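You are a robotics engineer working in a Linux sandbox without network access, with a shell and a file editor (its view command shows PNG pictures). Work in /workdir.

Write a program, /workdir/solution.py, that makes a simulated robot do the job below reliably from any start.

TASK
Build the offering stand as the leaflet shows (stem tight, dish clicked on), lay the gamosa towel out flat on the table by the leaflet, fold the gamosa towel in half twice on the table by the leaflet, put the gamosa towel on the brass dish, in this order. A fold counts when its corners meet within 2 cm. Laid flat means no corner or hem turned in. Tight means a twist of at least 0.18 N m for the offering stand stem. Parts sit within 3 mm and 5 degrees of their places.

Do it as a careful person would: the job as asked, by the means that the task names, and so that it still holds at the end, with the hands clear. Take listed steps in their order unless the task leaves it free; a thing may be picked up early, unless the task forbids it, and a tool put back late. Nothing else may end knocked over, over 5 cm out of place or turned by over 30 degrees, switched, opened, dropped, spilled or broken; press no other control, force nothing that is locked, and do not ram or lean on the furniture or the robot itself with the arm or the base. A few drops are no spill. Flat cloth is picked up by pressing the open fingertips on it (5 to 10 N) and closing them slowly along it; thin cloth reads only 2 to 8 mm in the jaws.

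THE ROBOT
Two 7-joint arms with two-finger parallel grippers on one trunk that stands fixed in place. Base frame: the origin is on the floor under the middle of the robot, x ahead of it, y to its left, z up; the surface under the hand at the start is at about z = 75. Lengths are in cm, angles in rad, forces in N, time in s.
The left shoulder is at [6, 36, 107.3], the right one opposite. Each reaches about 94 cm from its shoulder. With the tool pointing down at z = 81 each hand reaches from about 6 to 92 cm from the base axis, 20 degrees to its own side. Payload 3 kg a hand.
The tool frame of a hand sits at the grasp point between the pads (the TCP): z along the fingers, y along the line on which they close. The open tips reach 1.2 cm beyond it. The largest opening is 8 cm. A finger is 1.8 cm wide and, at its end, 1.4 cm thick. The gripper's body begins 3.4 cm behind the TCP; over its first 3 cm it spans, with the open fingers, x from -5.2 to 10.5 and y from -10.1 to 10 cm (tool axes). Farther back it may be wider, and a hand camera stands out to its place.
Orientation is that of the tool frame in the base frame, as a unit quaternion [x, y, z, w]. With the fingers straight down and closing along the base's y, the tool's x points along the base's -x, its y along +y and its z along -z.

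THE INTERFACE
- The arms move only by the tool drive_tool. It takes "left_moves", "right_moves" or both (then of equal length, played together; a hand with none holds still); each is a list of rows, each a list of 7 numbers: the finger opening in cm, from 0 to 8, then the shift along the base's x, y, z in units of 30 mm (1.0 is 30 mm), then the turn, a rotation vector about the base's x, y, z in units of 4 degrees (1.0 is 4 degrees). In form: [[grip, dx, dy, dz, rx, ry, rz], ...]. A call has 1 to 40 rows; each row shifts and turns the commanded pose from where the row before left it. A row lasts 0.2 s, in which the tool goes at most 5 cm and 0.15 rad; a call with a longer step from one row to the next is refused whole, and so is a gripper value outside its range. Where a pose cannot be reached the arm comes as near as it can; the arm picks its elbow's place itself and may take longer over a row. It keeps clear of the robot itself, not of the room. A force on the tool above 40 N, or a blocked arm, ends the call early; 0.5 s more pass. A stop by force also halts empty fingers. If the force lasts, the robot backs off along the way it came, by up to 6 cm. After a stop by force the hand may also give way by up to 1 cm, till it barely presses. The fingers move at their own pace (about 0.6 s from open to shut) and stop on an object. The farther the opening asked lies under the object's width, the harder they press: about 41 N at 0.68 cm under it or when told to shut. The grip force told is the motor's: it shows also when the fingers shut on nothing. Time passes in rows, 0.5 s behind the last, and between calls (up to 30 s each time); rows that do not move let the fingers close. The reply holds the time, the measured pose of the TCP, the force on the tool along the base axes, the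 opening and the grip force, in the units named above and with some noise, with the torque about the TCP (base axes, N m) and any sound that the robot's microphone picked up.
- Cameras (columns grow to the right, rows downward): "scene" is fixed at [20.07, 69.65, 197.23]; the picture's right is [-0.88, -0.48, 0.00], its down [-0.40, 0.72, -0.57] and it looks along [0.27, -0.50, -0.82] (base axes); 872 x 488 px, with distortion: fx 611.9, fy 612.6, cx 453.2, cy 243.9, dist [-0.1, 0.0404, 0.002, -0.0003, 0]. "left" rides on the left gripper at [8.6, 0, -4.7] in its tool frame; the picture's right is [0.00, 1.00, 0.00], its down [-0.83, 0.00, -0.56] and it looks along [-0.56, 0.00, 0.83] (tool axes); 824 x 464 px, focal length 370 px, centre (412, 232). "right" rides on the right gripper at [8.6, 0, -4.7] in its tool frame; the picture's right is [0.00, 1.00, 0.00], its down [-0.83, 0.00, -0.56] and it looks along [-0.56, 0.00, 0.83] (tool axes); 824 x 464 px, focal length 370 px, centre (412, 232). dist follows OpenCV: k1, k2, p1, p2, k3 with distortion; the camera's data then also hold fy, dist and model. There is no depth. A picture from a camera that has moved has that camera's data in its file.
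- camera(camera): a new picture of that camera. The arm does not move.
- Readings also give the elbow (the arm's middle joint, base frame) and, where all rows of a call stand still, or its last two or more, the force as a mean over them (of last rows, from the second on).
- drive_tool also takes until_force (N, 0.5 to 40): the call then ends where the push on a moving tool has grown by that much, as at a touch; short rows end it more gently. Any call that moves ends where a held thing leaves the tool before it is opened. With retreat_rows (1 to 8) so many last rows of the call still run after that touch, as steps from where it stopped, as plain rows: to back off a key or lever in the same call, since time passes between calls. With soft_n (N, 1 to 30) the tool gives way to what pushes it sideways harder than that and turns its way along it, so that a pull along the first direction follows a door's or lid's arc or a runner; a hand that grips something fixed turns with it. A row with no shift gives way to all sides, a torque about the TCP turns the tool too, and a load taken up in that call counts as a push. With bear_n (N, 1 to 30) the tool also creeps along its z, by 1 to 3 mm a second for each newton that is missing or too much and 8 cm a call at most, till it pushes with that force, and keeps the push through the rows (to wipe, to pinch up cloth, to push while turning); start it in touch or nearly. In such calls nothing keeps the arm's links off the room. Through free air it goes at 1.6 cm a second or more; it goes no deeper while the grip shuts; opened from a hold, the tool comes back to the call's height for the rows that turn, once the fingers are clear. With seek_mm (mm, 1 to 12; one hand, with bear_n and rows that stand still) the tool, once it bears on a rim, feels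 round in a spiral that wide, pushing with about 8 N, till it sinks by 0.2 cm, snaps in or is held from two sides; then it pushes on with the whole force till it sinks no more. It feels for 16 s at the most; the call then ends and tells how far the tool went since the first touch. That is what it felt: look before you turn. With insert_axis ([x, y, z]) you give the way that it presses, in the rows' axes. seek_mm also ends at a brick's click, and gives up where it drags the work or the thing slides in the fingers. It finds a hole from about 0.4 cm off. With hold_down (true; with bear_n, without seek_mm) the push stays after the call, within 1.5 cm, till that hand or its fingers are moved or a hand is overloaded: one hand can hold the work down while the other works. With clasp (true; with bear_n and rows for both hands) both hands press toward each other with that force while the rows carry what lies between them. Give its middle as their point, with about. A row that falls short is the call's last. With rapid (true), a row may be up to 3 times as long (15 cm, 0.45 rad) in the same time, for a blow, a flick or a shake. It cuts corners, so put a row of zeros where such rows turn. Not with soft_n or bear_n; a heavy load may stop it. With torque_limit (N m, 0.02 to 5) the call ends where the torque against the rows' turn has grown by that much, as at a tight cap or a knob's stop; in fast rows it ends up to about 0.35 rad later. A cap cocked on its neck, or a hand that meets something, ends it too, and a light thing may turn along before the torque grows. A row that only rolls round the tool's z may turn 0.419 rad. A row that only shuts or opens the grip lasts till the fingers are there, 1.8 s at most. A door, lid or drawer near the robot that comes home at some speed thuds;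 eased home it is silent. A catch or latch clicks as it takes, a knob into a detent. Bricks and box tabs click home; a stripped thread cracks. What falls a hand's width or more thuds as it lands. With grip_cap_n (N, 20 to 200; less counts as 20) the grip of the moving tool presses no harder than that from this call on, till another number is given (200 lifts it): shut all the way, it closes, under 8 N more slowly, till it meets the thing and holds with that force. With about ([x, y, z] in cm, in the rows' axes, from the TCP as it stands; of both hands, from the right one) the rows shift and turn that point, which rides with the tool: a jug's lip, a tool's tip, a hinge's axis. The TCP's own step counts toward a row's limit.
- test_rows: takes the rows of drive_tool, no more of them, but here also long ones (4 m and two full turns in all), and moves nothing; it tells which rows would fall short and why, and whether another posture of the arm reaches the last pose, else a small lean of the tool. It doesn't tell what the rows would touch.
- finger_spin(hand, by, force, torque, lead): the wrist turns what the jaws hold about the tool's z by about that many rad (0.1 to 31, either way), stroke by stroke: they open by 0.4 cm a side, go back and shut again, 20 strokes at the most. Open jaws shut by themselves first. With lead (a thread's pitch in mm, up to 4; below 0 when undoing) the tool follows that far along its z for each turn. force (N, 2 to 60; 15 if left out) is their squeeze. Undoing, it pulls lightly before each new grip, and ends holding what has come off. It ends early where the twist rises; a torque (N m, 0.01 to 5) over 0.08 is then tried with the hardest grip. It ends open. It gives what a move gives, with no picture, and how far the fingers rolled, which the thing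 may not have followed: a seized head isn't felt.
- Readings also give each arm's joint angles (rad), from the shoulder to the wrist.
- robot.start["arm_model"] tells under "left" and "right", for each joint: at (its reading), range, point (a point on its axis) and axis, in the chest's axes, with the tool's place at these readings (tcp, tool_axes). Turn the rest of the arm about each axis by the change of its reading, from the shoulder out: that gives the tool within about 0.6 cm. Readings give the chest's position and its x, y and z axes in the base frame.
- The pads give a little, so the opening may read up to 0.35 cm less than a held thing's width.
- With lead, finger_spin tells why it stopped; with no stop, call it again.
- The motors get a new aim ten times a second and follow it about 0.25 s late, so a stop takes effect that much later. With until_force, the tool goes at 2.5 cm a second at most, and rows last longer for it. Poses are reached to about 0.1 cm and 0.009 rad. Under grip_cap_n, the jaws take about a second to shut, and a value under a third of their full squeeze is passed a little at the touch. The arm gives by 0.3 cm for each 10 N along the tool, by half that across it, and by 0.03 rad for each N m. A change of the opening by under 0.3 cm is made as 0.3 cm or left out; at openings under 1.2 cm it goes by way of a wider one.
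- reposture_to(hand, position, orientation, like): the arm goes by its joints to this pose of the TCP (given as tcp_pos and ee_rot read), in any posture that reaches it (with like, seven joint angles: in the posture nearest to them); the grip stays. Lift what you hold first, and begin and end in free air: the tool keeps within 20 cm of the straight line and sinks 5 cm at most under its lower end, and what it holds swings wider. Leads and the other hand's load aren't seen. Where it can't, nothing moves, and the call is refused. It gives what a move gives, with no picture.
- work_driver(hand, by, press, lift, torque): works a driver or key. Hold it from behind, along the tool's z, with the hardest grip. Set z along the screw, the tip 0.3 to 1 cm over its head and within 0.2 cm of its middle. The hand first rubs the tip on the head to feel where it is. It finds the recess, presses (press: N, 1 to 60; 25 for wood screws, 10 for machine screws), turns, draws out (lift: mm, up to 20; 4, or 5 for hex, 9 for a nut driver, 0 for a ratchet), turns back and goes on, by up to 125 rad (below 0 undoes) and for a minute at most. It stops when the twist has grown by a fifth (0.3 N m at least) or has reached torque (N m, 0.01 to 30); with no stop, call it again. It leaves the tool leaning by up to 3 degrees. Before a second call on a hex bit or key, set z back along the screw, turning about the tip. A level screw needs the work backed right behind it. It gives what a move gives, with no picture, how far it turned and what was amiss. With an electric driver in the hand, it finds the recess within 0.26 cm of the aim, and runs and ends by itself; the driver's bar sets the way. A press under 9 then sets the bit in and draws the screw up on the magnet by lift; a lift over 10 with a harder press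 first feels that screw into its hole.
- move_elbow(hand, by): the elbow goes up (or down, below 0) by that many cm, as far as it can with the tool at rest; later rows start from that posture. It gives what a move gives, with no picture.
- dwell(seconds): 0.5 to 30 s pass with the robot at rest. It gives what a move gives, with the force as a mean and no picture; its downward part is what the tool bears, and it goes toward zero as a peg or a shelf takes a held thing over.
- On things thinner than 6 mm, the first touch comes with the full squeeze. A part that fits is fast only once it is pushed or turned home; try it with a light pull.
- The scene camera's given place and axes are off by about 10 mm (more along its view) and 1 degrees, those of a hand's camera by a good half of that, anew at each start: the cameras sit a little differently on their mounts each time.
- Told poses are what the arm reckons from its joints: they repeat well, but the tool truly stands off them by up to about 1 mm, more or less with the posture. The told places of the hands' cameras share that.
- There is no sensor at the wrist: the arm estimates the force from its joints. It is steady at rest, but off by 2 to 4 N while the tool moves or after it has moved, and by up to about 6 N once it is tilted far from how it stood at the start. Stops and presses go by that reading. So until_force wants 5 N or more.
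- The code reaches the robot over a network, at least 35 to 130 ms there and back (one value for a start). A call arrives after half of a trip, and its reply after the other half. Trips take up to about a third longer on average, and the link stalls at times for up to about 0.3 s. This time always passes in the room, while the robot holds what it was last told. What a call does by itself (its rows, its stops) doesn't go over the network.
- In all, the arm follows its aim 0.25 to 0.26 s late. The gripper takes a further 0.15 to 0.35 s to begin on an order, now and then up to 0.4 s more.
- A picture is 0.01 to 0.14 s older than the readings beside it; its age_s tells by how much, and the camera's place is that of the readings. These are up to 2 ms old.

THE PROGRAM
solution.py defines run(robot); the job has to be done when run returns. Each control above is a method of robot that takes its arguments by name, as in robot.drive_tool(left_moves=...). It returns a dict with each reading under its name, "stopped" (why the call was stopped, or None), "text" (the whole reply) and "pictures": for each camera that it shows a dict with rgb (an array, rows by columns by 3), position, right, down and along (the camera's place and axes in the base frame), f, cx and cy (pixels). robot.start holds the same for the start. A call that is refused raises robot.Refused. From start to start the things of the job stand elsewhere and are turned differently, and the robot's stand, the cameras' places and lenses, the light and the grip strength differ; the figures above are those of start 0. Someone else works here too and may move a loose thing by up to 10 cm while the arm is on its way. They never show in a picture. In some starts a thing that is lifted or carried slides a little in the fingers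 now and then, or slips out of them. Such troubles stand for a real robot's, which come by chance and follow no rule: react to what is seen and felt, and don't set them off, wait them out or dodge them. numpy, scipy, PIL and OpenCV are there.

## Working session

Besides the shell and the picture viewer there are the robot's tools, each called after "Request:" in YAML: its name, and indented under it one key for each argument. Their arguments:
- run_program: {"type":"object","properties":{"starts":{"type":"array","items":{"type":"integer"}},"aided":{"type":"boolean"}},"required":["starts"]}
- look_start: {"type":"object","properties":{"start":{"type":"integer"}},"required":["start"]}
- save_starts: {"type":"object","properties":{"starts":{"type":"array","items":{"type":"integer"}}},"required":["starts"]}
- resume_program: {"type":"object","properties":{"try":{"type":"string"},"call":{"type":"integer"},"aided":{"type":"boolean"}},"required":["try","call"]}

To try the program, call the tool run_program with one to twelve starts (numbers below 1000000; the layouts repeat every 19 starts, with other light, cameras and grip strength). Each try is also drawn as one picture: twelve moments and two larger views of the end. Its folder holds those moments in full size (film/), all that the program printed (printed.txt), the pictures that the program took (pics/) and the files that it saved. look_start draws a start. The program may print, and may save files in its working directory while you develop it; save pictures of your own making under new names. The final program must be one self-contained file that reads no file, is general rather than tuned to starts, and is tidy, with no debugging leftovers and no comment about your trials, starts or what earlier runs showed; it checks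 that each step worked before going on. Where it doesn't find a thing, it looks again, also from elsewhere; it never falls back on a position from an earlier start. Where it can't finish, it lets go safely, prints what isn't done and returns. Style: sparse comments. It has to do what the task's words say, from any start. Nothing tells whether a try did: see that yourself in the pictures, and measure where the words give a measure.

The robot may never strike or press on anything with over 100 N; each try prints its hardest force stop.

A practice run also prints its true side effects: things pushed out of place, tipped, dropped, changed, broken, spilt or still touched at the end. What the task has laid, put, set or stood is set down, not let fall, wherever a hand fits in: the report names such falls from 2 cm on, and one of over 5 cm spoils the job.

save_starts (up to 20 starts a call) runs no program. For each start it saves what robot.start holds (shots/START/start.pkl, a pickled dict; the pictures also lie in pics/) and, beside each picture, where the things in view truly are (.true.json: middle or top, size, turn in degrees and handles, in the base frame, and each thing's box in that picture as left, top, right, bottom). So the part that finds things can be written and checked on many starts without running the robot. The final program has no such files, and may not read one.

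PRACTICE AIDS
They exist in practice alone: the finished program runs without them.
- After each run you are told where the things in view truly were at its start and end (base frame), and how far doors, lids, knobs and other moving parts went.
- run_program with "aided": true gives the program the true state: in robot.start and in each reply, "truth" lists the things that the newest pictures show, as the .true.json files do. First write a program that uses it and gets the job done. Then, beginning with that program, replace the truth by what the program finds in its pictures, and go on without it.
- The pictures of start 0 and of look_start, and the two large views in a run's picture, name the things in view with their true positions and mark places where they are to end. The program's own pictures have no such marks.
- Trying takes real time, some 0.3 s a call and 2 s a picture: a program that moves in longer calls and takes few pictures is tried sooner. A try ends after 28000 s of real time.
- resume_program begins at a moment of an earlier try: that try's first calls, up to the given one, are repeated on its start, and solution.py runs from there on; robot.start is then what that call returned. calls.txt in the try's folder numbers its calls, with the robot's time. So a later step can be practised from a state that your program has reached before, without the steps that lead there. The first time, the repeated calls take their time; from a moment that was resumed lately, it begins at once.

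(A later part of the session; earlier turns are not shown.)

```bash
cd /workdir/dev; cat src/c_survey.py src/e_stand.py
```

```text
def survey(rig):
    """Looks round with both hands, calibrates their cameras and takes the table's frame."""
    views = {hand: [] for hand in rig.hands}
    for x, y, z, yaw, tilt in ((42, 22, 116, 35, 30), (32, 22, 125, 0, 20), (52, 22, 122, 0, 8),
                               (48, 42, 118, -50, 30), (62, 38, 120, -95, 20)):
        rig.move({hand: [viewpoint(np.array([x, y * hand.side, z]), rad(yaw) * hand.side, rad(tilt))] for hand in rig.hands})
        for hand in rig.hands:
            views[hand].append(hand.look())
    for hand in rig.hands:
        calibrate(hand, views[hand])
    views = views[rig.left] + views[rig.right]
    origin, yaw, score = find_table(views)
    if score < 0.6:
        raise Trouble('the table was not found')
    rig.adopt_frame(origin, yaw)
    for view in views:
        view.eye, view.axes = rig.local(view.eye), rig.axes.T @ view.axes
    return views


def overhead(hand, place, height, yaw=None, tilt=rad(10)):
    """Brings the camera straight over a place, at a yaw near the given one, and takes a picture."""
    easy = hand.easy_yaw(place)
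    wanted = hand.pose.yaw if yaw is None else yaw
    poses = [viewpoint(at(place, TABLE + height), option, tilt) for option in easy + np.radians(np.arange(-135, 136, 15))]
    poses.sort(key=lambda pose: abs(pose.yaw - wanted) + max(hand.stretch(pose) - 66, 34 - hand.stretch(pose), 0))
    for pose in poses[:8]:
        way = hand.way_to(hand.reaching(pose), pose.pos[2])
        if hand.can(*way):
            hand.move(*way)
            return hand.look()
    raise Trouble('no viewpoint is in reach')


def persist(what, step, recover, tries=4):
    trouble = None
    for _ in range(tries):
        try:
            if trouble:
                recover()
            return step()
        except Trouble as error:
            trouble = error
            print(f'Could not {what}: {trouble}.')
    raise Stuck(what)


def hand_points(pose, grip):
    """Points on the outside of the fingers, the gripper and its camera."""
    fingers = [(x, grip / 2 + y, z) for x in (-0.9, 0.9) for y, z in ((0, 1.2), (1.4, 1.2), (1.6, -1), (2.6, -3))]
    body = [(x, y, z) for x in (-3.2, 3.2) for y in (0, 5, 10) for z in (-3.4, -9)] + [(-5.2, 0, -5), (7, 2, -3.4), (10.5, 3, -3.4)]
    half = np.array(fingers + body)
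    return pose.pos + np.vstack([half, half * [1, -1, 1]]) @ pose.rot.T


class Stand:
    """Builds the stand with the right hand: foot, petal ring, silver collar, stem, dish."""
    SEAT, ROD_TOP, STEM_TOP, DISH_BASE = 81.4, 85.7, 91.2, 90.05
    HANG = rad(40)

    def __init__(self, rig):
        self.rig, self.hand = rig, rig.right
        self.dish = Part('dish', brass, [(16.26, 3.5), (15.41, 3.32), (14.53, 1.5), (9.9, 1.38), (4.92, 1.41)], 13.5)
        self.foot = Part('foot', brass, [(7.48, 0.65), (6.75, 1.2)], 7.5)
        self.collar = Part('silver collar', silver, [(2.7, 1.3), (0.52, 2.0)], 2.7)
        self.stem = Stem('stem', brass, [(2.7, 6.5)], 2.7)
        self.ring = Part('petal ring', brass, [(2.7, 0.9), (0.52, 1.2)], 2.7)
        self.loose = [self.dish, self.foot, self.collar, self.stem, self.ring]

    def build(self, views):
        self.rig.left.park()
        self.spot_all(views)
        for what, step in (('put the petal ring on the rod', lambda: self.thread(self.ring, 0.0)),
                           ('put the silver collar on the rod', lambda: self.thread(self.collar, 1.2)),
                           ('put the stem on the rod', self.place_stem),
                           ('screw the stem tight', self.tighten),
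                           ('click the dish on', self.mount_dish)):
            persist(what, step, self.recover, 5)

    def others(self, part):
        return [other for other in self.loose if other is not part and other.place is not None]

    def spot_all(self, views):
        for index, part in enumerate(self.loose):
            known = [other for other in self.loose[:index] if other.place is not None]
            score, place, axis = spot_part(views, part, known, (0, -HALF_WIDTH), (LEAFLET + 8, HALF_WIDTH), 0.25)
            part.place, part.axis = (place, axis) if score > 0.3 else (None, None)

    def sweep(self):
        self.spot_all([overhead(self.hand, np.array(place), 38) for place in ((26, -30), (8, -30), (12, -10), (22, 4))])

    def find(self, part, yaw=None):
        """Looks at a part from straight above, following it if it is no longer where it was."""
        for _ in range(5):
            if part.place is None:
                self.sweep()
                if part.place is None:
                    break
            view = overhead(self.hand, part.place, max(26, 22 + 1.2 * part.radius), yaw)
            for reach in (2, 13):
                score, place, axis = spot_part([view], part, self.others(part), part.place - reach, part.place + reach,
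                                               0.12 if part.radius < 4 else 0.25)
                if score > (0.75 if part is self.stem else 0.4):
                    break
            if axis is None and place is not None:
                base, strength = fit_rims(view, part.rims, at(place, TABLE), 0.7)
                place, score = base[:2], score * (strength > 0.55)
            part.place, part.axis = (place, axis) if score > 0.35 else (None, None)
            if part.place is not None and norm(place - view.eye[:2]) < 2.5:
                return
        raise Trouble(f'the {part.name} was not found')

    def clearance(self, pose, grip, target=None):
        """How far the hand stays from the leaflet and from all parts but the target."""
        points = hand_points(pose, grip)
        shapes = {self.foot: ((7.5, 1.3), (5.5, 3.2), (4, 4.8), (2.7, 16.5)), self.dish: ((16.3, 3.5),), self.stem: ((3.9, 6.6),)}
        gaps = [np.maximum(LEAFLET + 0.3 * (points[:, 2] - TABLE) - points[:, 0], abs(points[:, 1]) - 22)]
        for part in self.others(target):
            distance = np.linalg.norm(points[:, :2] - part.place, axis=1)
            gaps += [np.maximum(distance - radius, points[:, 2] - TABLE - top) for radius, top in shapes.get(part, ((2.7, 2),))]
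        return np.min(gaps)

    def top_grasp(self, part, z, grip):
        easy = self.hand.easy_yaw(part.place)
        poses = [Pose(at(part.place, z), easy + rad(turn)) for turn in range(-120, 121, 6)]
        return max(poses, key=lambda pose: min(self.clearance(pose, grip, part), 2.5) - 0.3 * abs(pose.yaw - easy))

    def close_on(self, grasp, part, low, high):
        hand = self.hand
        hand.move(grasp.moved(-3 * grasp.rot[:, 2]), step=2.5)
        if hand.touch(grasp.pos - hand.pos, force=8, step=0.5):
            raise Trouble(f'a finger came down on something at the {part.name}')
        hand.settle(grasp)
        hand.open(0)
        if not low < hand.gap < high:
            hand.open(7.5 if high > 3 else 3)
            raise Trouble(f'the {part.name} was not between the fingers')

    def pick_upright(self, part, z):
        hand = self.hand
        hand.grip = 7.2
        grasp = self.top_grasp(part, z, hand.grip)
        hand.move(*hand.way_to(grasp.level(z + 6.5), 93))
        base, strength = fit_rims(hand.look(), part.rims, at(part.place, TABLE), 1.2)
        if strength < 0.4 or norm(base[:2] - part.place) > 0.6:
            raise Trouble(f'the {part.name} has moved')
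        self.close_on(grasp, part, 4.8, 5.7)
        return hand.pos[2] - TABLE

    def holding(self, part):
        if self.hand.gap < 0.2 or (part.radius < 4 and self.hand.gap < 4.6):
            raise Trouble(f'the {part.name} is no longer in the fingers')

    def follow_foot(self, view, least=0.4):
        base, strength = fit_rims(view, self.foot.rims, at(self.foot.place, TABLE), 1.0)
        if strength > least:
            self.foot.place = base[:2]
        return strength > least

    def over_rod(self, part, hold, z):
        """Carries a part, held that far above its base, till its hole is over the rod."""
        hand = self.hand
        for _ in range(3):
            yaw = wrap(hand.pose.yaw, hand.easy_yaw(self.foot.place))
            hand.move(*hand.way_to(Pose(at(self.foot.place, z), yaw), z), step=2.5)
            self.holding(part)
            view, before = hand.look(), self.foot.place
            if self.follow_foot(view) and norm(self.foot.place - before) < 0.8:
                base, strength = fit_rims(view, part.rims[-1:], hand.pos - hold * UP, 0.8, floor=464)
                offset = base - hand.pos if strength > 0.3 else np.zeros(3)
                return hand.settle(Pose(at(self.foot.place - offset[:2], z), yaw))
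            self.find(self.foot)
        raise Trouble('the foot was not where it was seen')

    def lower_onto_rod(self, seat, slack, step):
        hand = self.hand
        for seek in (5, 10, None):
            hand.touch(UP * (seat - 1.5 - hand.pos[2]), force=6, step=step)
            if hand.pos[2] < seat - 1:
                break
            if hand.pos[2] < seat + slack:
                return
            if seek:
                hand.stay(5, bear_n=8, seek_mm=seek)
                hand.move(hand.pose.moved(0.1 * UP))
        raise Trouble('it did not go onto the rod')

    def thread(self, part, below):
        hand = self.hand
        self.find(self.foot)
        self.find(part)
        hold = self.pick_upright(part, TABLE + 1.5)
        away = unit(part.place - self.dish.place) * np.clip(20.5 - norm(part.place - self.dish.place), 0, 2.5)
        hand.move(hand.pose.moved(at(away, 0.8)), step=1)
        self.over_rod(part, hold, self.ROD_TOP + hold + 0.9)
        self.lower_onto_rod(self.SEAT + below + hold, 0.8, 0.4)
        self.holding(part)
        hand.open(7)
        self.loose.remove(part)
        hand.move(hand.pose.level(94))

    def free_spot(self, part, poses_at):
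        """The pose at which a held part is set down: clear of the edges and of the other parts, and not far off."""
        options = []
        for spot in grid((6, -36), (32, 0), 2).reshape(-1, 2):
            room = min(norm(spot - other.place) - other.radius - part.radius for other in self.others(part))
            options += [(min(room, 3) + min(self.clearance(pose, 7, part), 2) - 0.04 * norm(spot - part.place)
                         - 0.15 * max(abs(self.hand.stretch(pose) - 51) - 12, 0), spot, pose)
                        for pose in poses_at(spot) if room > 0]
        return sorted(options, key=lambda option: -option[0])

    def set_down(self, pose, height):
        hand = self.hand
        hand.move(*hand.way_to(pose.moved(1.5 * UP), height), step=2.5, turn=0.1)
        hand.touch(-3.5 * UP, force=5, step=0.3)
        hand.open(7.2)
        hand.move(hand.pose.moved(-5 * hand.rot[:, 2]), step=2)

    def raise_stem(self):
        """Takes the lying stem by its head, tips it upright and stands it on the table."""
        hand, stem = self.hand, self.stem
        head = at(stem.place + 2.65 * stem.axis, TABLE + 2.7)
        hand.grip = 7.6
        for yaw, lean in ((angle_of(-stem.axis), rad(22)), (angle_of(stem.axis), rad(43))):
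            grasp = Pose(head, wrap(yaw, hand.easy_yaw(head)), -stem.axis * lean)
            way = hand.way_to(grasp.moved(-8 * grasp.rot[:, 2]), 95)
            for _, spot, upright in self.free_spot(stem, lambda spot: [
                    Pose(at(spot, TABLE + 5.85), grasp.yaw + turn, heading(angle_of(stem.axis) + turn) * (rad(83.5) - lean))
                    for turn in (0, -0.4, 0.4)])[:40:4]:
                carry = grasp.moved(3 * UP), grasp.to(upright.pos + 2.5 * UP), upright.moved(2.5 * UP)
                if hand.can(*way, grasp, *carry, upright, upright.moved(-6 * upright.rot[:, 2])):
                    hand.move(*way)
                    self.close_on(grasp, stem, 5.0, 5.7)
                    hand.move(*carry, step=2, turn=0.1)
                    self.holding(stem)
                    self.set_down(upright, 0)
                    stem.place, stem.axis = spot, None
                    return hand.straighten(spot)
        raise Trouble('the stem is out of reach')

    def place_stem(self):
        hand, stem = self.hand, self.stem
        self.find(stem)
        if stem.axis is not None:
            self.raise_stem()
            self.find(stem)
            if stem.axis is not None:
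                raise Trouble('the stem fell over')
        hold = self.pick_upright(stem, TABLE + 6.0)
        self.over_rod(stem, hold, self.ROD_TOP + hold + 0.8)
        self.lower_onto_rod(self.ROD_TOP - 0.5 + hold, 0.28, 0.2)
        self.holding(stem)
        hand.open(6.6)
        self.loose.remove(stem)

    def tighten(self):
        """Turns the stem stroke by stroke, bearing down so that the foot stays, till two strokes in a row meet the twist."""
        hand, turned_by, firm = self.hand, 0.0, 0
        if hand.pos[2] > 93:
            self.find(self.foot)
        for _ in range(14):
            hand.grip = 6.8
            z = self.STEM_TOP - 0.5 + 0.5 * ramp(turned_by, 26, 0)
            start = Pose(at(self.foot.place, z), hand.easy_yaw(self.foot.place) + rad(125))
            if firm:
                start.yaw = min(start.yaw, hand.pose.yaw + 0.8)
            hand.move(*hand.way_to(start, z + 2.5)[:2], turn=0.14)
            if not self.follow_foot(hand.look()):
                raise Trouble('the foot has moved')
            hand.touch(at(self.foot.place, z) - hand.pos, force=8, step=0.5)
            hand.settle(start.to(at(self.foot.place, z)))
            hand.open(0)
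            self.holding(self.stem)
            pose = hand.pose
            reply = hand.move(Pose(pose.pos, pose.yaw - (0.8 if firm else 4.7)), turn=0.1 if firm else 0.3, bear_n=20, torque_limit=0.35)
            turned_by += pose.yaw - hand.pose.yaw
            firm = firm + 1 if reply['stopped'] else 0
            hand.open(6.8)
            if firm == 2:
                break
        hand.move(hand.pose.level(self.STEM_TOP + 4))
        hand.grip = 2.0
        hand.move(hand.pose.level(self.STEM_TOP + 2.5))
        hand.touch(-2.5 * UP, step=0.2)
        top = hand.pos[2] - TIP
        hand.move(hand.pose.level(100))
        if firm < 2 or abs(top - self.STEM_TOP) > 0.35:
            raise Trouble('the stem is not down on the collar')

    def rim_grasp(self, base, side, tilt=0.0):
        """The fingers astride the slanting wall of a dish whose other side hangs down by tilt."""
        out = heading(side)
        return Pose(base + turned(at(-tilt * left_of(out), 0)) @ at(15.4 * out, 2.95), side - math.pi / 2, out * (tilt - rad(23)))

    def carry_height(self, side):
        return self.STEM_TOP + 7 + 10 * max(heading(side) @ unit(self.dish.place - self.foot.place), 0)

    def tipping_way(self, side):
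        """Tips the dish up over its far edge and lifts it: held level, it would pry the fingers open."""
        way = []
        for part in np.linspace(0, 1, 5):
            tilt = part * self.HANG
            shift = heading(side) * (14.5 * (math.cos(tilt) - 1) + 2.5 * part) - [1.5 * (part > 0), 0]
            way.append(self.rim_grasp(at(self.dish.place + shift, TABLE + 14.5 * math.sin(tilt)), side, tilt))
        return way + [self.rim_grasp(at(self.dish.place + shift - [2, 0], self.carry_height(side)), side, self.HANG)]

    def levelling_way(self, place, side):
        """Brings the hanging dish down over the stem, level by the time that the stem takes its weight."""
        return [self.rim_grasp(at(place, self.STEM_TOP + height), side, part * self.HANG) for part, height in
                ((1, self.carry_height(side) - self.STEM_TOP), (1, 4), (0.75, 3), (0.5, 2.2), (0.25, 1.4), (0, 0.6), (0, -1.3))]

    def place_dish(self):
        hand, dish, foot = self.hand, self.dish, self.foot
        self.find(foot)
        self.find(dish)
        hand.grip = 3.0
        plans = []
        for first, last in itertools.product(np.radians(np.arange(135, 230, 15)), np.radians(np.arange(120, 250, 15))):
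            up, down = self.tipping_way(first), self.levelling_way(foot.place, last)
            cost = (sum(max(abs(hand.stretch(pose) - 52) - 14, 0) for pose in (up[0], up[-1], down[0], down[-1]))
                    + 3 * abs(first - math.pi) + 2 * abs(last - first) + 10 * max(2 - self.clearance(up[0], 3, dish), 0))
            plans.append((cost, last, up, down))
        for _, side, up, down in sorted(plans, key=lambda plan: plan[0])[:12]:
            way = hand.way_to(up[0].moved(-8 * up[0].rot[:, 2]), 98)
            if hand.can(*way, *up, *down):
                break
        else:
            raise Trouble('the dish is out of reach')
        hand.move(*way)
        base, strength = fit_rims(hand.look(), dish.rims, at(dish.place, TABLE), 1.2)
        if strength < 0.4 or norm(base[:2] - dish.place) > 0.6:
            raise Trouble('the dish has moved')
        self.close_on(up[0], dish, 0.3, 0.9)
        hand.move(*up[1:-1], step=1.5, turn=0.07)
        self.dish_swing()
        hand.move(up[-1], down[0], step=2, turn=0.07)
        down = self.levelling_way(foot.place - self.dish_swing(), side)
        hand.move(*down[1:-1], step=1.5, turn=0.1)
        hand.move(down[-1], step=0.4, until_force=16)
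        self.loose.remove(dish)
        hand.open(3)
        hand.move(hand.pose.moved(-8 * hand.rot[:, 2]), step=2)

    def dish_swing(self):
        """How far the middle of the held dish has swung aside."""
        self.holding(self.dish)
        pivot, axes = self.hand.pos, self.hand.rot @ turned([rad(-23), 0, 0]) @ [[0, 1, 0], [1, 0, 0], [0, 0, -1]]
        base, _, strength = fit_held_dish(self.hand.look(), self.dish.rims, pivot, pivot - axes @ [15.4, 0, 2.95], axes)
        if strength < 0.3 or self.hand.gap > 1.0:
            raise Trouble('the dish hangs askew in the fingers')
        return (base - pivot) @ axes[:, 1] * axes[:2, 1] * (strength > 0.42)

    def see_dish(self):
        """Whether the dish is seen level on its stem."""
        view = overhead(self.hand, self.foot.place, 46)
        base, strength = fit_rims(view, self.dish.rims, at(self.foot.place, self.DISH_BASE), 1.5)
        if strength > 0.6:
            self.dish.place = self.foot.place = base[:2]
        return strength > 0.6

    def mount_dish(self):
        """Sets the dish on the stem and presses its middle till it clicks."""
        hand, seated = self.hand, self.DISH_BASE + 1.5 + TIP + 0.2
        if self.dish in self.loose:
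            self.place_dish()
        self.see_dish()
        hand.grip = 0
        hand.move(*hand.way_to(Pose(at(self.foot.place, seated + 2.5), hand.easy_yaw(self.foot.place)), 102))
        if not hand.touch(-3.3 * UP, force=6, step=0.2) or hand.pos[2] < seated - 0.4:
            self.loose.append(self.dish)
            raise Trouble('the dish is not on the stem')
        clicked = hand.pos[2] > seated + 0.3 and 'heard' in hand.stay(5, bear_n=12, seek_mm=8)
        clicked = 'heard' in hand.stay(10, bear_n=29) or clicked
        if not clicked:
            hand.move(hand.pose.moved(0.5 * UP))
            clicked = 'heard' in hand.move(hand.pose.moved(-2.5 * UP), step=0.1, until_force=34)
        hand.move(hand.pose.level(102), step=2)
        hand.open(8)
        if not self.see_dish():
            raise Trouble('the dish does not sit level on the stem')
        if not clicked:
            raise Trouble('no click was heard')

    def recover(self):
        """Sets down what the hand still holds, and looks at the parts anew."""
        hand = self.hand
        if hand.grip == 0 and hand.gap > 0.25:
            pose = hand.pose
            if hand.gap > 3:
                part = self.stem if self.collar not in self.loose else self.collar if self.ring not in self.loose else self.ring
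                hand.move(pose.level(max(pose.pos[2], 93.5 if part is self.stem else 88.5)), step=2)
                pose = self.free_spot(part, lambda spot: [pose.to(at(spot, TABLE + (6 if part is self.stem else 1.5)))])[0][2]
                self.set_down(pose, 0)
            else:
                self.return_dish()
        hand.grip = max(hand.grip, 3)
        hand.rise(102)
        hand.grip = 8
        hand.straighten(np.array([18.0, -24.0]))
        if self.dish in self.loose:
            self.sweep()

    def return_dish(self):
        hand = self.hand
        side = hand.pose.yaw + math.pi / 2
        way = self.tipping_way(side)
        if norm(hand.pos[:2] - way[-1].pos[:2]) > 8 and hand.pos[2] > self.STEM_TOP:
            way = self.tipping_way(np.clip(side, rad(135), rad(210)))
            hand.move(way[-1].to(at(hand.pos, way[-1].pos[2])), way[-1], step=2, turn=0.07)
        hand.move(*[pose for pose in way[:0:-1] if pose.pos[2] < hand.pos[2] + 1], way[0].moved([-1.5, 0, 0.2]), step=1.5, turn=0.07)
        hand.open(3)
        hand.move(hand.pose.moved(-6 * hand.rot[:, 2]), step=2)
```

```bash
cd /workdir/dev; for f in x_hook.py x_res.py x_tow.py x_e1.py x_stand.py build.sh t_v.py; do echo "## $f"; cut -c1-220 $f | head -70; done
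```

```text
## x_hook.py
import pickle as _pk, time as _tm
np.set_printoptions(precision=2, suppress=True, linewidth=200)
LOG = []; TRUTH = {}; _look = Hand.look; _call = Rig.call; CALLS = [0]
def _c(self, control, **kw):
    CALLS[0] += 1
    r = _call(self, control, **kw)
    if r.get('truth'):
        for t in r['truth']:
            if 'centre' in t or t['name'] not in TRUTH: TRUTH[t['name']] = t
    return r
Rig.call = _c
def true(rig, name, key='centre'):
    return rig.local([t for n, t in TRUTH.items() if n.endswith(name)][0][key])
def _l(self):
    v = _look(self); rig = self.rig
    import inspect
    tr = {n: {k: (rig.local(x) if k in ('centre', 'own_corners') else x) for k, x in t.items()} for n, t in TRUTH.items()}
    LOG.append(dict(call=CALLS[0], hand=self.name, png=cv2.imencode('.png', v.raw)[1], view=v, pos=self.pos, rot=self.rot, grip=self.grip, truth=tr,
                    by=[f.function for f in inspect.stack()[1:4]], frame=(rig.origin, rig.axes)))
    return v
Hand.look = _l
def dump(rig):
    out = []
    for e in LOG:
        v = e['view']; h = getattr(rig, e['hand'])
        out.append(dict(e, view={k: x for k, x in v.__dict__.items() if k not in ('raw', 'rgb')}, balance=h.balance, mount=h.mount))
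    _pk.dump(out, open('log.pkl', 'wb'))
VERB = [1]
def watch(owner, name, show):
    f = getattr(owner, name) if not isinstance(owner, dict) else owner[name]
    def g(*a, **k):
        r = f(*a, **k)
        if VERB[0]:
            s = show(r, *a, **k)
            if s: print(s, end=' ')
        return r
    owner.__setitem__(name, g) if isinstance(owner, dict) else setattr(owner, name, g)
_drive = Rig.drive
def _d(self, rows, **o):
    try: return _drive(self, rows, **o)
    except Trouble as t:
        print('\n  !call', CALLS[0], t, [(h.name[0], h.pos.round(1).tolist(), h.gap) for h in rows]); raise
Rig.drive = _d
RIG = []
## x_res.py
RESS = {(76.93, 74.95, 150.3): ([50.887, 5.879], -0.78103, {'left': ([0.17541, -0.05225, -0.08165, 0.0021, -0.01399, 0.00359], [1.0, 1.1222, 1.31]), 'right': ([0.12542, -0.15238, -1.80625, 0.00596, 0.00544, -0.00358], [1
def restore(robot):
    p = robot.camera(camera='scene')['pictures']['scene']['position']; CALLS[0] = 0
    RES = RESS[min(RESS, key=lambda k: norm(np.subtract(k, p)))]
    rig = Rig(robot); RIG[:] = [rig]; rig.adopt_frame(np.array(RES[0]), RES[1])
    if 'left_tcp_pos' not in rig.state: rig.call('dwell', seconds=0.5)
    for h in rig.hands:
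        h.mount, h.balance = map(np.array, RES[2][h.name]); h.grip = 0 if h.gap < 1 else min(h.gap, 8)
        h.yaw = h.bearing(h.pos) + h.side * h.reading('joint angles')[6]
    return rig, np.array(RES[3])
## x_tow.py
def corners_true(rig):
    return true(rig, 'towel', 'own_corners')
def tw(rig, tag=''):
    rig.call('camera', camera='scene'); t = TRUTH['gamosa towel']; k = corners_true(rig)
    print('\n W%d' % CALLS[0], tag, k.round(1).tolist(), t['lies_open'], t['top_z'], end=' '); return k
def pairs(k):
    d = np.linalg.norm(k[:, None] - k[None], axis=2); return d
watch(Towel, 'tauten', lambda r, t, *a: 'T%.1f f%.1f' % (r, (t.right.force - t.left.force)[1] / 2))
watch(Towel, 'holding', lambda r, t, *h: 'g' + '/'.join('%.2f' % x.gap for x in h))
watch(Sheet, 'corners', lambda r, *a: '<' + ' '.join('%.1f,%.1f%s%d:%.2f' % (*c.tip, '?RL'[c.side], math.degrees(angle_of(c.inward)), c.score) for c in r) + '>')
for name in ('trail', 'turn_out', 'let_go', 'lay', 'fold_long', 'fold_short', 'offer'):
    watch(Towel, name, lambda r, t, *a, name=name: tw(t.rig, name) is None)
watch(Towel, 'pinch', lambda r, t, h, *a: 'p%.2f' % h.gap)
watch(Towel, 'scoop', lambda r, t, h, *a: 's%.2f' % h.gap)
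## x_e1.py
def near_tips(s): return sorted([c.tip for c in s.corners(.4) if c.end[0] > .7], key=lambda p: -p[1])
def run(robot):
    rig, dish = restore(robot); t = Towel(rig, dish)
    try:
        t.fold_long(near_tips(t.survey()))
        s = Sheet(gaze(t.left, np.array([t.near + 6.5, 18]), 30), z=TABLE + .25); t.fold_short(s, near_tips(s))
        s = Sheet(gaze(t.left, np.array([t.near + 6.5, 7]), 30), z=TABLE + .4); s.corners(.3); t.offer(s).corners(.3)
    except Trouble as e: print('TROUBLE', e); tw(rig)
    finally: dump(rig)
## x_stand.py
watch(globals(), 'fit_rims', lambda r, v, rims, base, *a, **k: 'r%.0f:%.2f' % (rims[0][0], r[1]) + ('[%.1f]' % norm(r[0] - base) if norm(r[0] - base) > .3 else '') if r[1] < .6 or norm(r[0] - base) > .3 else '')
watch(globals(), 'fit_held_dish', lambda r, *a: 'D%.2f z%.2f t%.1f' % (r[2], r[0][2], math.degrees(math.acos(r[1][2, 2]))))
watch(Hand, 'touch', lambda r, h, *a, **k: 'z%.2f' % h.pos[2] if r else '')
watch(Rig, 'drive', lambda r, g, rows, **k: ('SEEK ' * ('seek_mm' in k) + ('tq%.2f ' % r['right_torque'][2] if 'torque_limit' in k and r['stopped'] else '') + r.get('heard', '')))
_p = persist
def persist(what, *a):
    print('\n[%d %s]' % (CALLS[0], what[:14]), end=' '); return _p(what, *a)
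def run(robot):
    rig = Rig(robot); RIG[:] = [rig]
    try:
        views = survey(rig); st = Stand(rig); st.build(views)
        print('\nSTATE', CALLS[0], dict(origin=rig.origin.round(2).tolist(), yaw=round(angle_of(rig.axes[:, 0]), 4), dish=st.dish.place.round(2).tolist()))
    except Stuck as t: print('STUCK', t)
    finally: dump(rig)
## build.sh
#!/bin/bash
# build.sh [dev files...] : solution.py = src/[a-p]_*.py + dev files
cd /workdir/dev; cat src/[a-p]_*.py > ../solution.py; for f in "$@"; do echo >> ../solution.py; cat $f >> ../solution.py; done; python3 -m py_compile ../solution.py && wc -l ../solution.py
## t_v.py
exec(open('offl.py').read())
import sys
L=load(sorted(glob.glob('../runs/%s_*'%sys.argv[1]))[int(os.environ.get('I',0))])
sel=[int(a) for a in sys.argv[3:]] or range(len(L))
ims=[]
for i in sel:
    e=L[i]; v=e['view']; im=u8(v.rgb).copy()
    if 'gamosa towel' in e['truth']:
        for n,p in zip('CBAD',v.pixels(tru(e,'towel','own_corners'))): cv2.putText(im,n,tuple(int(x) for x in np.clip(p,-999,2000)),0,.6,(0,0,255),2)
    cv2.putText(im,'%d c%d %s'%(i,e['call'],e['by'][:2]),(5,20),0,.6,(255,255,0),2); ims.append(cv2.resize(im,None,fx=float(os.environ.get('S',.7)),fy=float(os.environ.get('S',.7)),interpolation=cv2.INTER_AREA))
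mont(ims,int(sys.argv[2]))
```

```bash
cd /workdir; cat runs/063*/printed.txt; tail -30 runs/063*/calls.txt | cut -c1-200; ls dev/*.py | tr '\n' ' '; cat runs/038*/printed.txt | head -40
```

```text
<2.4,-3.0L37:0.93 3.8,38.5R-43:0.92 30.1,36.9L-137:0.85 28.9,-4.2R135:0.83> <3.9,38.4R-44:0.90> s0.22 g0.22 <1.6,-0.5L34:0.95> s0.23 g0.23 g0.22/0.23 T31.6 f1.1 <> TROUBLE a corner is not where it should be

 W34  [[6.1, -2.8, 75.4], [12.6, 35.7, 75.1], [12.5, 36.2, 84.0], [10.4, -0.7, 84.6]] 0.43 85.3 268 443.3 s drive_tool
269 444.2 s drive_tool
270 445.2 s drive_tool
271 446.1 s drive_tool
272 447.8 s drive_tool
273 449.0 s drive_tool
274 450.2 s drive_tool
275 452.1 s drive_tool
276 454.0 s drive_tool
277 455.7 s drive_tool
278 456.9 s drive_tool
279 459.7 s drive_tool
280 459.8 s camera
281 461.9 s drive_tool
282 462.8 s drive_tool
283 463.6 s drive_tool
284 465.3 s drive_tool
285 466.5 s drive_tool
286 467.7 s drive_tool
287 470.0 s drive_tool
288 471.2 s drive_tool
289 472.8 s drive_tool
290 473.8 s drive_tool
291 477.4 s drive_tool
292 480.0 s drive_tool
293 480.8 s drive_tool
294 483.2 s drive_tool
295 489.2 s drive_tool
296 489.4 s camera
297 489.6 s camera
dev/base0.py dev/crop.py dev/e1.py dev/e10.py dev/e11.py dev/e12.py dev/e13.py dev/e14.py dev/e15.py dev/e16.py dev/e17.py dev/e18.py dev/e19.py dev/e2.py dev/e20.py dev/e21.py dev/e22.py dev/e23.py dev/e24.py dev/e25.py dev/e26.py dev/e27.py dev/e28.py dev/e29.py dev/e3.py dev/e30.py dev/e31.py dev/e32.py dev/e33.py dev/e34.py dev/e35.py dev/e36.py dev/e4.py dev/e5.py dev/e6.py dev/e7.py dev/e8.py dev/e9.py dev/mkres.py dev/mont.py dev/offl.py dev/t_ba.py dev/t_cal.py dev/t_cl2.py dev/t_cls.py dev/t_col.py dev/t_d3.py dev/t_d4.py dev/t_d5.py dev/t_dish.py dev/t_dish2.py dev/t_fing.py dev/t_parts.py dev/t_pat.py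 dev/t_pat2.py dev/t_rz.py dev/t_sh.py dev/t_st.py dev/t_tab.py dev/t_v.py dev/t_x.py dev/x_collect.py dev/x_e1.py dev/x_e2.py dev/x_hook.py dev/x_res.py dev/x_stand.py dev/x_survey_old.py dev/x_tow.py    W [[72.7, -3.5, 75.1], [72.1, 38.0, 75.1], [46.1, 36.8, 75.3], [46.5, -2.4, 75.1]] 0.98 top 76.6
   -> stopped in row 6 (left hand): the force on the tool changed by as much left [47.6, 32.77, 76.32] gap 3.59
   #  | [49.4, 32.77, 76.34] [-4.0, 0.2, 5.6] [-0.05, -0.14, 0.06] 0.22 41.7 {'clock': 363.2}
   W [[72.7, -3.5, 75.1], [72.0, 38.0, 75.1], [48.5, 36.5, 75.3], [46.5, -2.4, 75.1]] 0.96 top 76.8
   -> stopped in row 6 (right hand): the force on the tool changed by as muc right [47.92, 0.65, 76.33] gap 3.66
   #  | [49.64, 0.7, 76.37] [-0.1, 0.5, 7.1] [-0.23, 0.23, -0.02] 0.22 41.9 {'clock': 374.1}
   W [[72.5, -3.6, 75.1], [72.0, 38.0, 75.1], [48.5, 36.5, 75.3], [48.4, -1.9, 75.1]] 0.94 top 76.8
   =>   [49.35, 32.85, 78.45] [-2.3, 0.8, -0.3] 0.22 [49.62, 0.64, 78.23] [1.1, 1.8, 1.0] 0.22
   W [[72.5, -3.6, 75.1], [72.0, 38.0, 75.1], [48.7, 36.6, 77.4], [48.6, -2.2, 76.8]] 0.93 top 78.9
   tension 0.5 at 32.2
   tension 0.8 at 32.7
   tension 1.1 at 33.4
   tension 1.6 at 33.9
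   tension 4.9 at 34.3
   =>   [46.03, 33.82, 102.99] [-2.0, -4.4, -1.1] 0.22 [46.03, -0.46, 102.88] [1.4, 6.0, -0.9] 0.22
   W [[46.6, -3.5, 78.4], [47.1, 37.0, 78.5], [45.0, 37.5, 102.1], [45.0, -3.3, 101.6]] 0.07 top 103.4
   tension 5.2 at 34.3
   =>   [64.9, 33.76, 86.15] [-2.9, -6.6, 1.2] 0.22 [64.88, -0.46, 86.19] [1.2, 6.1, 0.8] 0.22
   W [[47.9, -3.7, 75.6], [47.6, 37.2, 75.1], [63.9, 37.4, 85.1], [63.8, -3.3, 84.7]] 0.69 top 86.6
   =>   [54.02, 33.88, 83.49] [-2.6, -5.6, 0.6] 0.22 [53.96, -0.45, 83.43] [0.8, 6.0, 0.5] 0.22
   W [[47.9, -3.7, 75.6], [47.6, 37.2, 75.1], [53.2, 37.7, 82.4], [53.1, -3.3, 82.0]] 0.51 top 83.8
   =>   [50.92, 33.48, 78.99] [-2.0, -5.0, -0.1] 0.22 [51.18, -0.82, 79.05] [1.4, 5.7, 1.2] 0.22
   W [[47.8, -3.9, 75.6], [47.6, 37.2, 75.1], [49.9, 37.2, 77.9], [50.3, -3.7, 77.6]] 0.5 top 79.4
   =>   [50.74, 33.42, 76.54] [-2.4, -3.4, 1.0] 0.22 [51.1, -0.81, 76.57] [2.2, 5.8, 1.1] 0.22
   W [[47.8, -3.8, 75.6], [47.7, 37.2, 75.1], [50.5, 37.3, 75.5], [50.1, -3.7, 75.2]] 0.52 top 77.0
   W [[47.6, -4.0, 75.4], [47.8, 37.2, 75.1], [48.4, 36.5, 75.3], [49.1, -3.7, 75.3]] 0.52 top 76.9
   W [[47.6, -3.9, 75.5], [47.6, 37.2, 75.1], [47.8, 36.3, 75.4], [49.2, -3.7, 75.3]] 0.52 top 76.9
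   W [[47.5, -3.9, 75.7], [47.6, 37.2, 75.1], [47.9, 36.3, 75.4], [49.1, -3.8, 75.3]] 0.52 top 76.9
   =>   [47.36, 33.49, 89.98] [-2.5, 0.1, -0.8] 7.03 [47.69, -1.0, 90.03] [0.2, 1.0, -0.1] 7.03
   W [[47.5, -3.9, 75.6], [47.6, 37.2, 75.1], [47.9, 36.5, 75.4], [49.1, -3.8, 75.3]] 0.52 top 76.9
   W [[47.5, -3.9, 75.6], [47.6, 37.2, 75.1], [47.9, 36.5, 75.4], [49.1, -3.8, 75.3]] 0.52 top 76.9
   pairs [[0.3, -0.7, 0.3], [1.6, 0.1, -0.3], [-1.2, 40.3, 0.1], [0.1, 41.1, -0.5]]
```

```bash
cd /workdir/dev; for f in e27.py e29.py; do echo "## $f"; cat $f | head -60; done; cat offl.py
```

```text
## e27.py
def run(robot):
    g = Rig(robot); g.truth=robot.start
    rad=math.radians; h='left'
    g.move('left',[45,35,110],down(0),grip=8); h='right'
    g.move(h,[50,8,100],down(0)); k=tw(g,h); spread(k)
    g.move(h,[53.5,-2,86],down(0))
    scoop(g,h,(53.5,-4.9),(0,1),down(0),w=5.5,n=5); R=down(0)
    g.move(h,g.pos(h)+[0,0,2],step=1); k=tw(g,h); spread(k)
    g.move(h,way=[([53.5,0,88],R),([53.5,4,97],R),([53.5,6,104],R)],step=1.5); k=tw(g,'scene'); spread(k)
    g.move(h,way=[([56,6,117],R),([62.5,-22,117],R)],step=2); k=tw(g,'scene'); spread(k)
    g.move('left',*g.view('left',(65,-30,98),45,rad(-70),rad(55)))
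    g.move(h,way=[([62.5,-19,114],R)],step=1.5); k=tw(g,'left'); spread(k)
    for q in ([62.5,-23,109],[62.5,-30,102],[62.5,-35.5,96],[62.5,-38,93.5]):
        g.move(h,q,R,step=1.2); k=tw(g,'left'); spread(k)
    for s,d in ((2,-.8),(4,-1),(6,-1.)):
        g.move(h,g.pos(h)+[0,d,0],grip=s,step=.5)
    g.move(h,g.pos(h)+[0,0,8]); k=tw(g,'left'); spread(k)
    g.move(h,*g.view(h,(65,-30,92),30,0,rad(15)),grip=8); k=tw(g,h); spread(k)
## e29.py
def run(robot):
    g = Rig(robot); g.truth=robot.start
    rad=math.radians
    g.move('right',[45,-25,110],down(0),grip=8)
    g.move('left',*g.view('left',(59,18,75),40,0,rad(10)),grip=8); k=tw(g,'left')
    idx=corners(k); nr,nl,fl,fr=k[idx][:,:2]
    e=unit(nl-nr); u=np.array([e[1],-e[0]]); a=math.atan2(e[1],e[0])-math.pi/2
    RL,RR=down(a-rad(90)),down(a+rad(90))
    IN=4.0
    g.move('left',[48,34,95],RL); g.move('right',[48,2,105],RR); g.move('right',[48,2,95],RR)
    scoop(g,'left',nl-e*IN,u,RL,w=3.6,n=4,roll=.7); tw(g,'left')
    scoop(g,'right',nr+e*(IN-1),u,RR,w=3.6,n=4,roll=.7); tw(g,'right')
    al,ar=g.pos('left')[:2],g.pos('right')[:2]
    move2(g,[([*al,78.5],RL)],[([*ar,78.5],RR)],step=1); tw(g,'left'); g.shot('right')
    tension(g,2.0); al,ar=g.pos('left')[:2],g.pos('right')[:2]
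    def go(pts,step=2):
        move2(g,[([x,al[1],z],RL) for x,z in pts],[([x,ar[1],z],RR) for x,z in pts],step=step); k=tw(g,'left'); g.shot('right'); return k
    go([(52,88),(52,97),(46,103)])
    tension(g,2.0); al,ar=g.pos('left')[:2],g.pos('right')[:2]
    go([(44,103),(46,100),(54,95),(65,86)],1.5)
    k=go([(62,87),(58,86.5),(54,83.5)],1.5)
    nl,nr=k[idx[2],:2],k[idx[3],:2]
    e2=unit(nl-nr); u2=np.array([e2[1],-e2[0]]); m=(nl+nr)/2+u2*3.2; d=np.linalg.norm(al-ar)/2
    top=(k[idx[0],:2]+k[idx[1],:2])/2-(al+ar)/2; m-=e2*(top@e2)
    bl,br=m+e2*d,m-e2*d
    move2(g,[([*bl,79],RL)],[([*br,79],RR)],step=1); tw(g,'left'); g.shot('right')
    move2(g,[([*bl,76.6],RL)],[([*br,76.6],RR)],step=.5); tw(g,'left'); g.shot('right')
    for s,dd in ((2,.9),(4,1),(7,1.5)):
        v=[*(-u2*dd),0]; g.call('drive_tool',**rows2(g,v,v,s,s,2,1)); tw(g,'left'); g.shot('right')
    g.grip['left']=g.grip['right']=7
    move2(g,[([*g.pos('left')[:2],90],RL)],[([*g.pos('right')[:2],90],RR)]); tw(g,'left'); g.shot('right')
    g.move('right',[45,-5,110],down(0),grip=8)
    overview(g,(55,18,75),35)
import pickle,sys,time,glob,json,os
SRC='/workdir/dev/src/'
exec(''.join(open(f).read() for f in sorted(glob.glob(SRC+'[a-p]_*.py'))))
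np.set_printoptions(precision=2,suppress=True,linewidth=200)
class Fake:
    start={}
def fake_rig(): return Rig(Fake())
def put(rig,h,pos,rot): rig.state={**rig.state,h+'_tcp_pos':pos,h+'_ee_rot':Rotation.from_matrix(rot).as_quat()}
def mont(ims,cols,out='/workdir/tmp/a.png'):
    H=max(i.shape[0] for i in ims); W=max(i.shape[1] for i in ims); L=[]
    for i in ims:
        b=np.zeros((H+2,W+2,3),np.uint8); b[:i.shape[0],:i.shape[1]]=i if i.ndim==3 else i[...,None]; L.append(b)
    while len(L)%cols: L.append(L[0]*0)
    cv2.imwrite(out,np.vstack([np.hstack(L[i:i+cols]) for i in range(0,len(L),cols)])[...,::-1])
def load(d):
    L=pickle.load(open(d+'/log.pkl','rb'))
    for e in L:
        v=View.__new__(View); v.__dict__.update(e['view']); v.raw=cv2.imdecode(e['png'],1); v.rebalance(e['balance']); e['view']=v
    return L
def tru(e,name,key='centre'): return np.array([t for n,t in e['truth'].items() if n.endswith(name)][0][key])
def u8(a): return np.clip(a,0,255).astype(np.uint8)
def draw(s,views,z=75.1,corners=None,extra=()):
    c,ok=views[0].sample(at(s.points,z)); a=u8(c*(.5+.5*ok[...,None])).copy()
    cs,_=cv2.findContours(s.mask.astype(np.uint8),cv2.RETR_LIST,cv2.CHAIN_APPROX_NONE); cv2.drawContours(a,cs,-1,(0,200,0),1)
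    P=lambda p: tuple(int(round(x)) for x in ((p[:2]-s.points[0,0])/s.STEP)[::-1])
    for k in (s.corners(.2) if corners is None else corners):
        cv2.line(a,P(k.tip),P(k.tip+4*k.hem),(0,0,255),1); cv2.line(a,P(k.tip),P(k.tip+3*k.end),(0,255,255),1)
        cv2.putText(a,'%.2f%s'%(k.score,'?RL'[k.side]),P(k.tip-2*k.inward),0,.45,(255,255,0),1)
    for p in extra: cv2.circle(a,P(p),2,(255,0,255),-1)
    return a
def oldview(f):
    j=json.load(open(f.replace('.png','.json'))); j['rgb']=cv2.imread(f)[...,::-1]; rig=fake_rig(); rig.adopt_frame(np.array([42.5,0]),0)
    rig.left.balance=np.array([1,1,1.06]); return View(j,rig.left)
```

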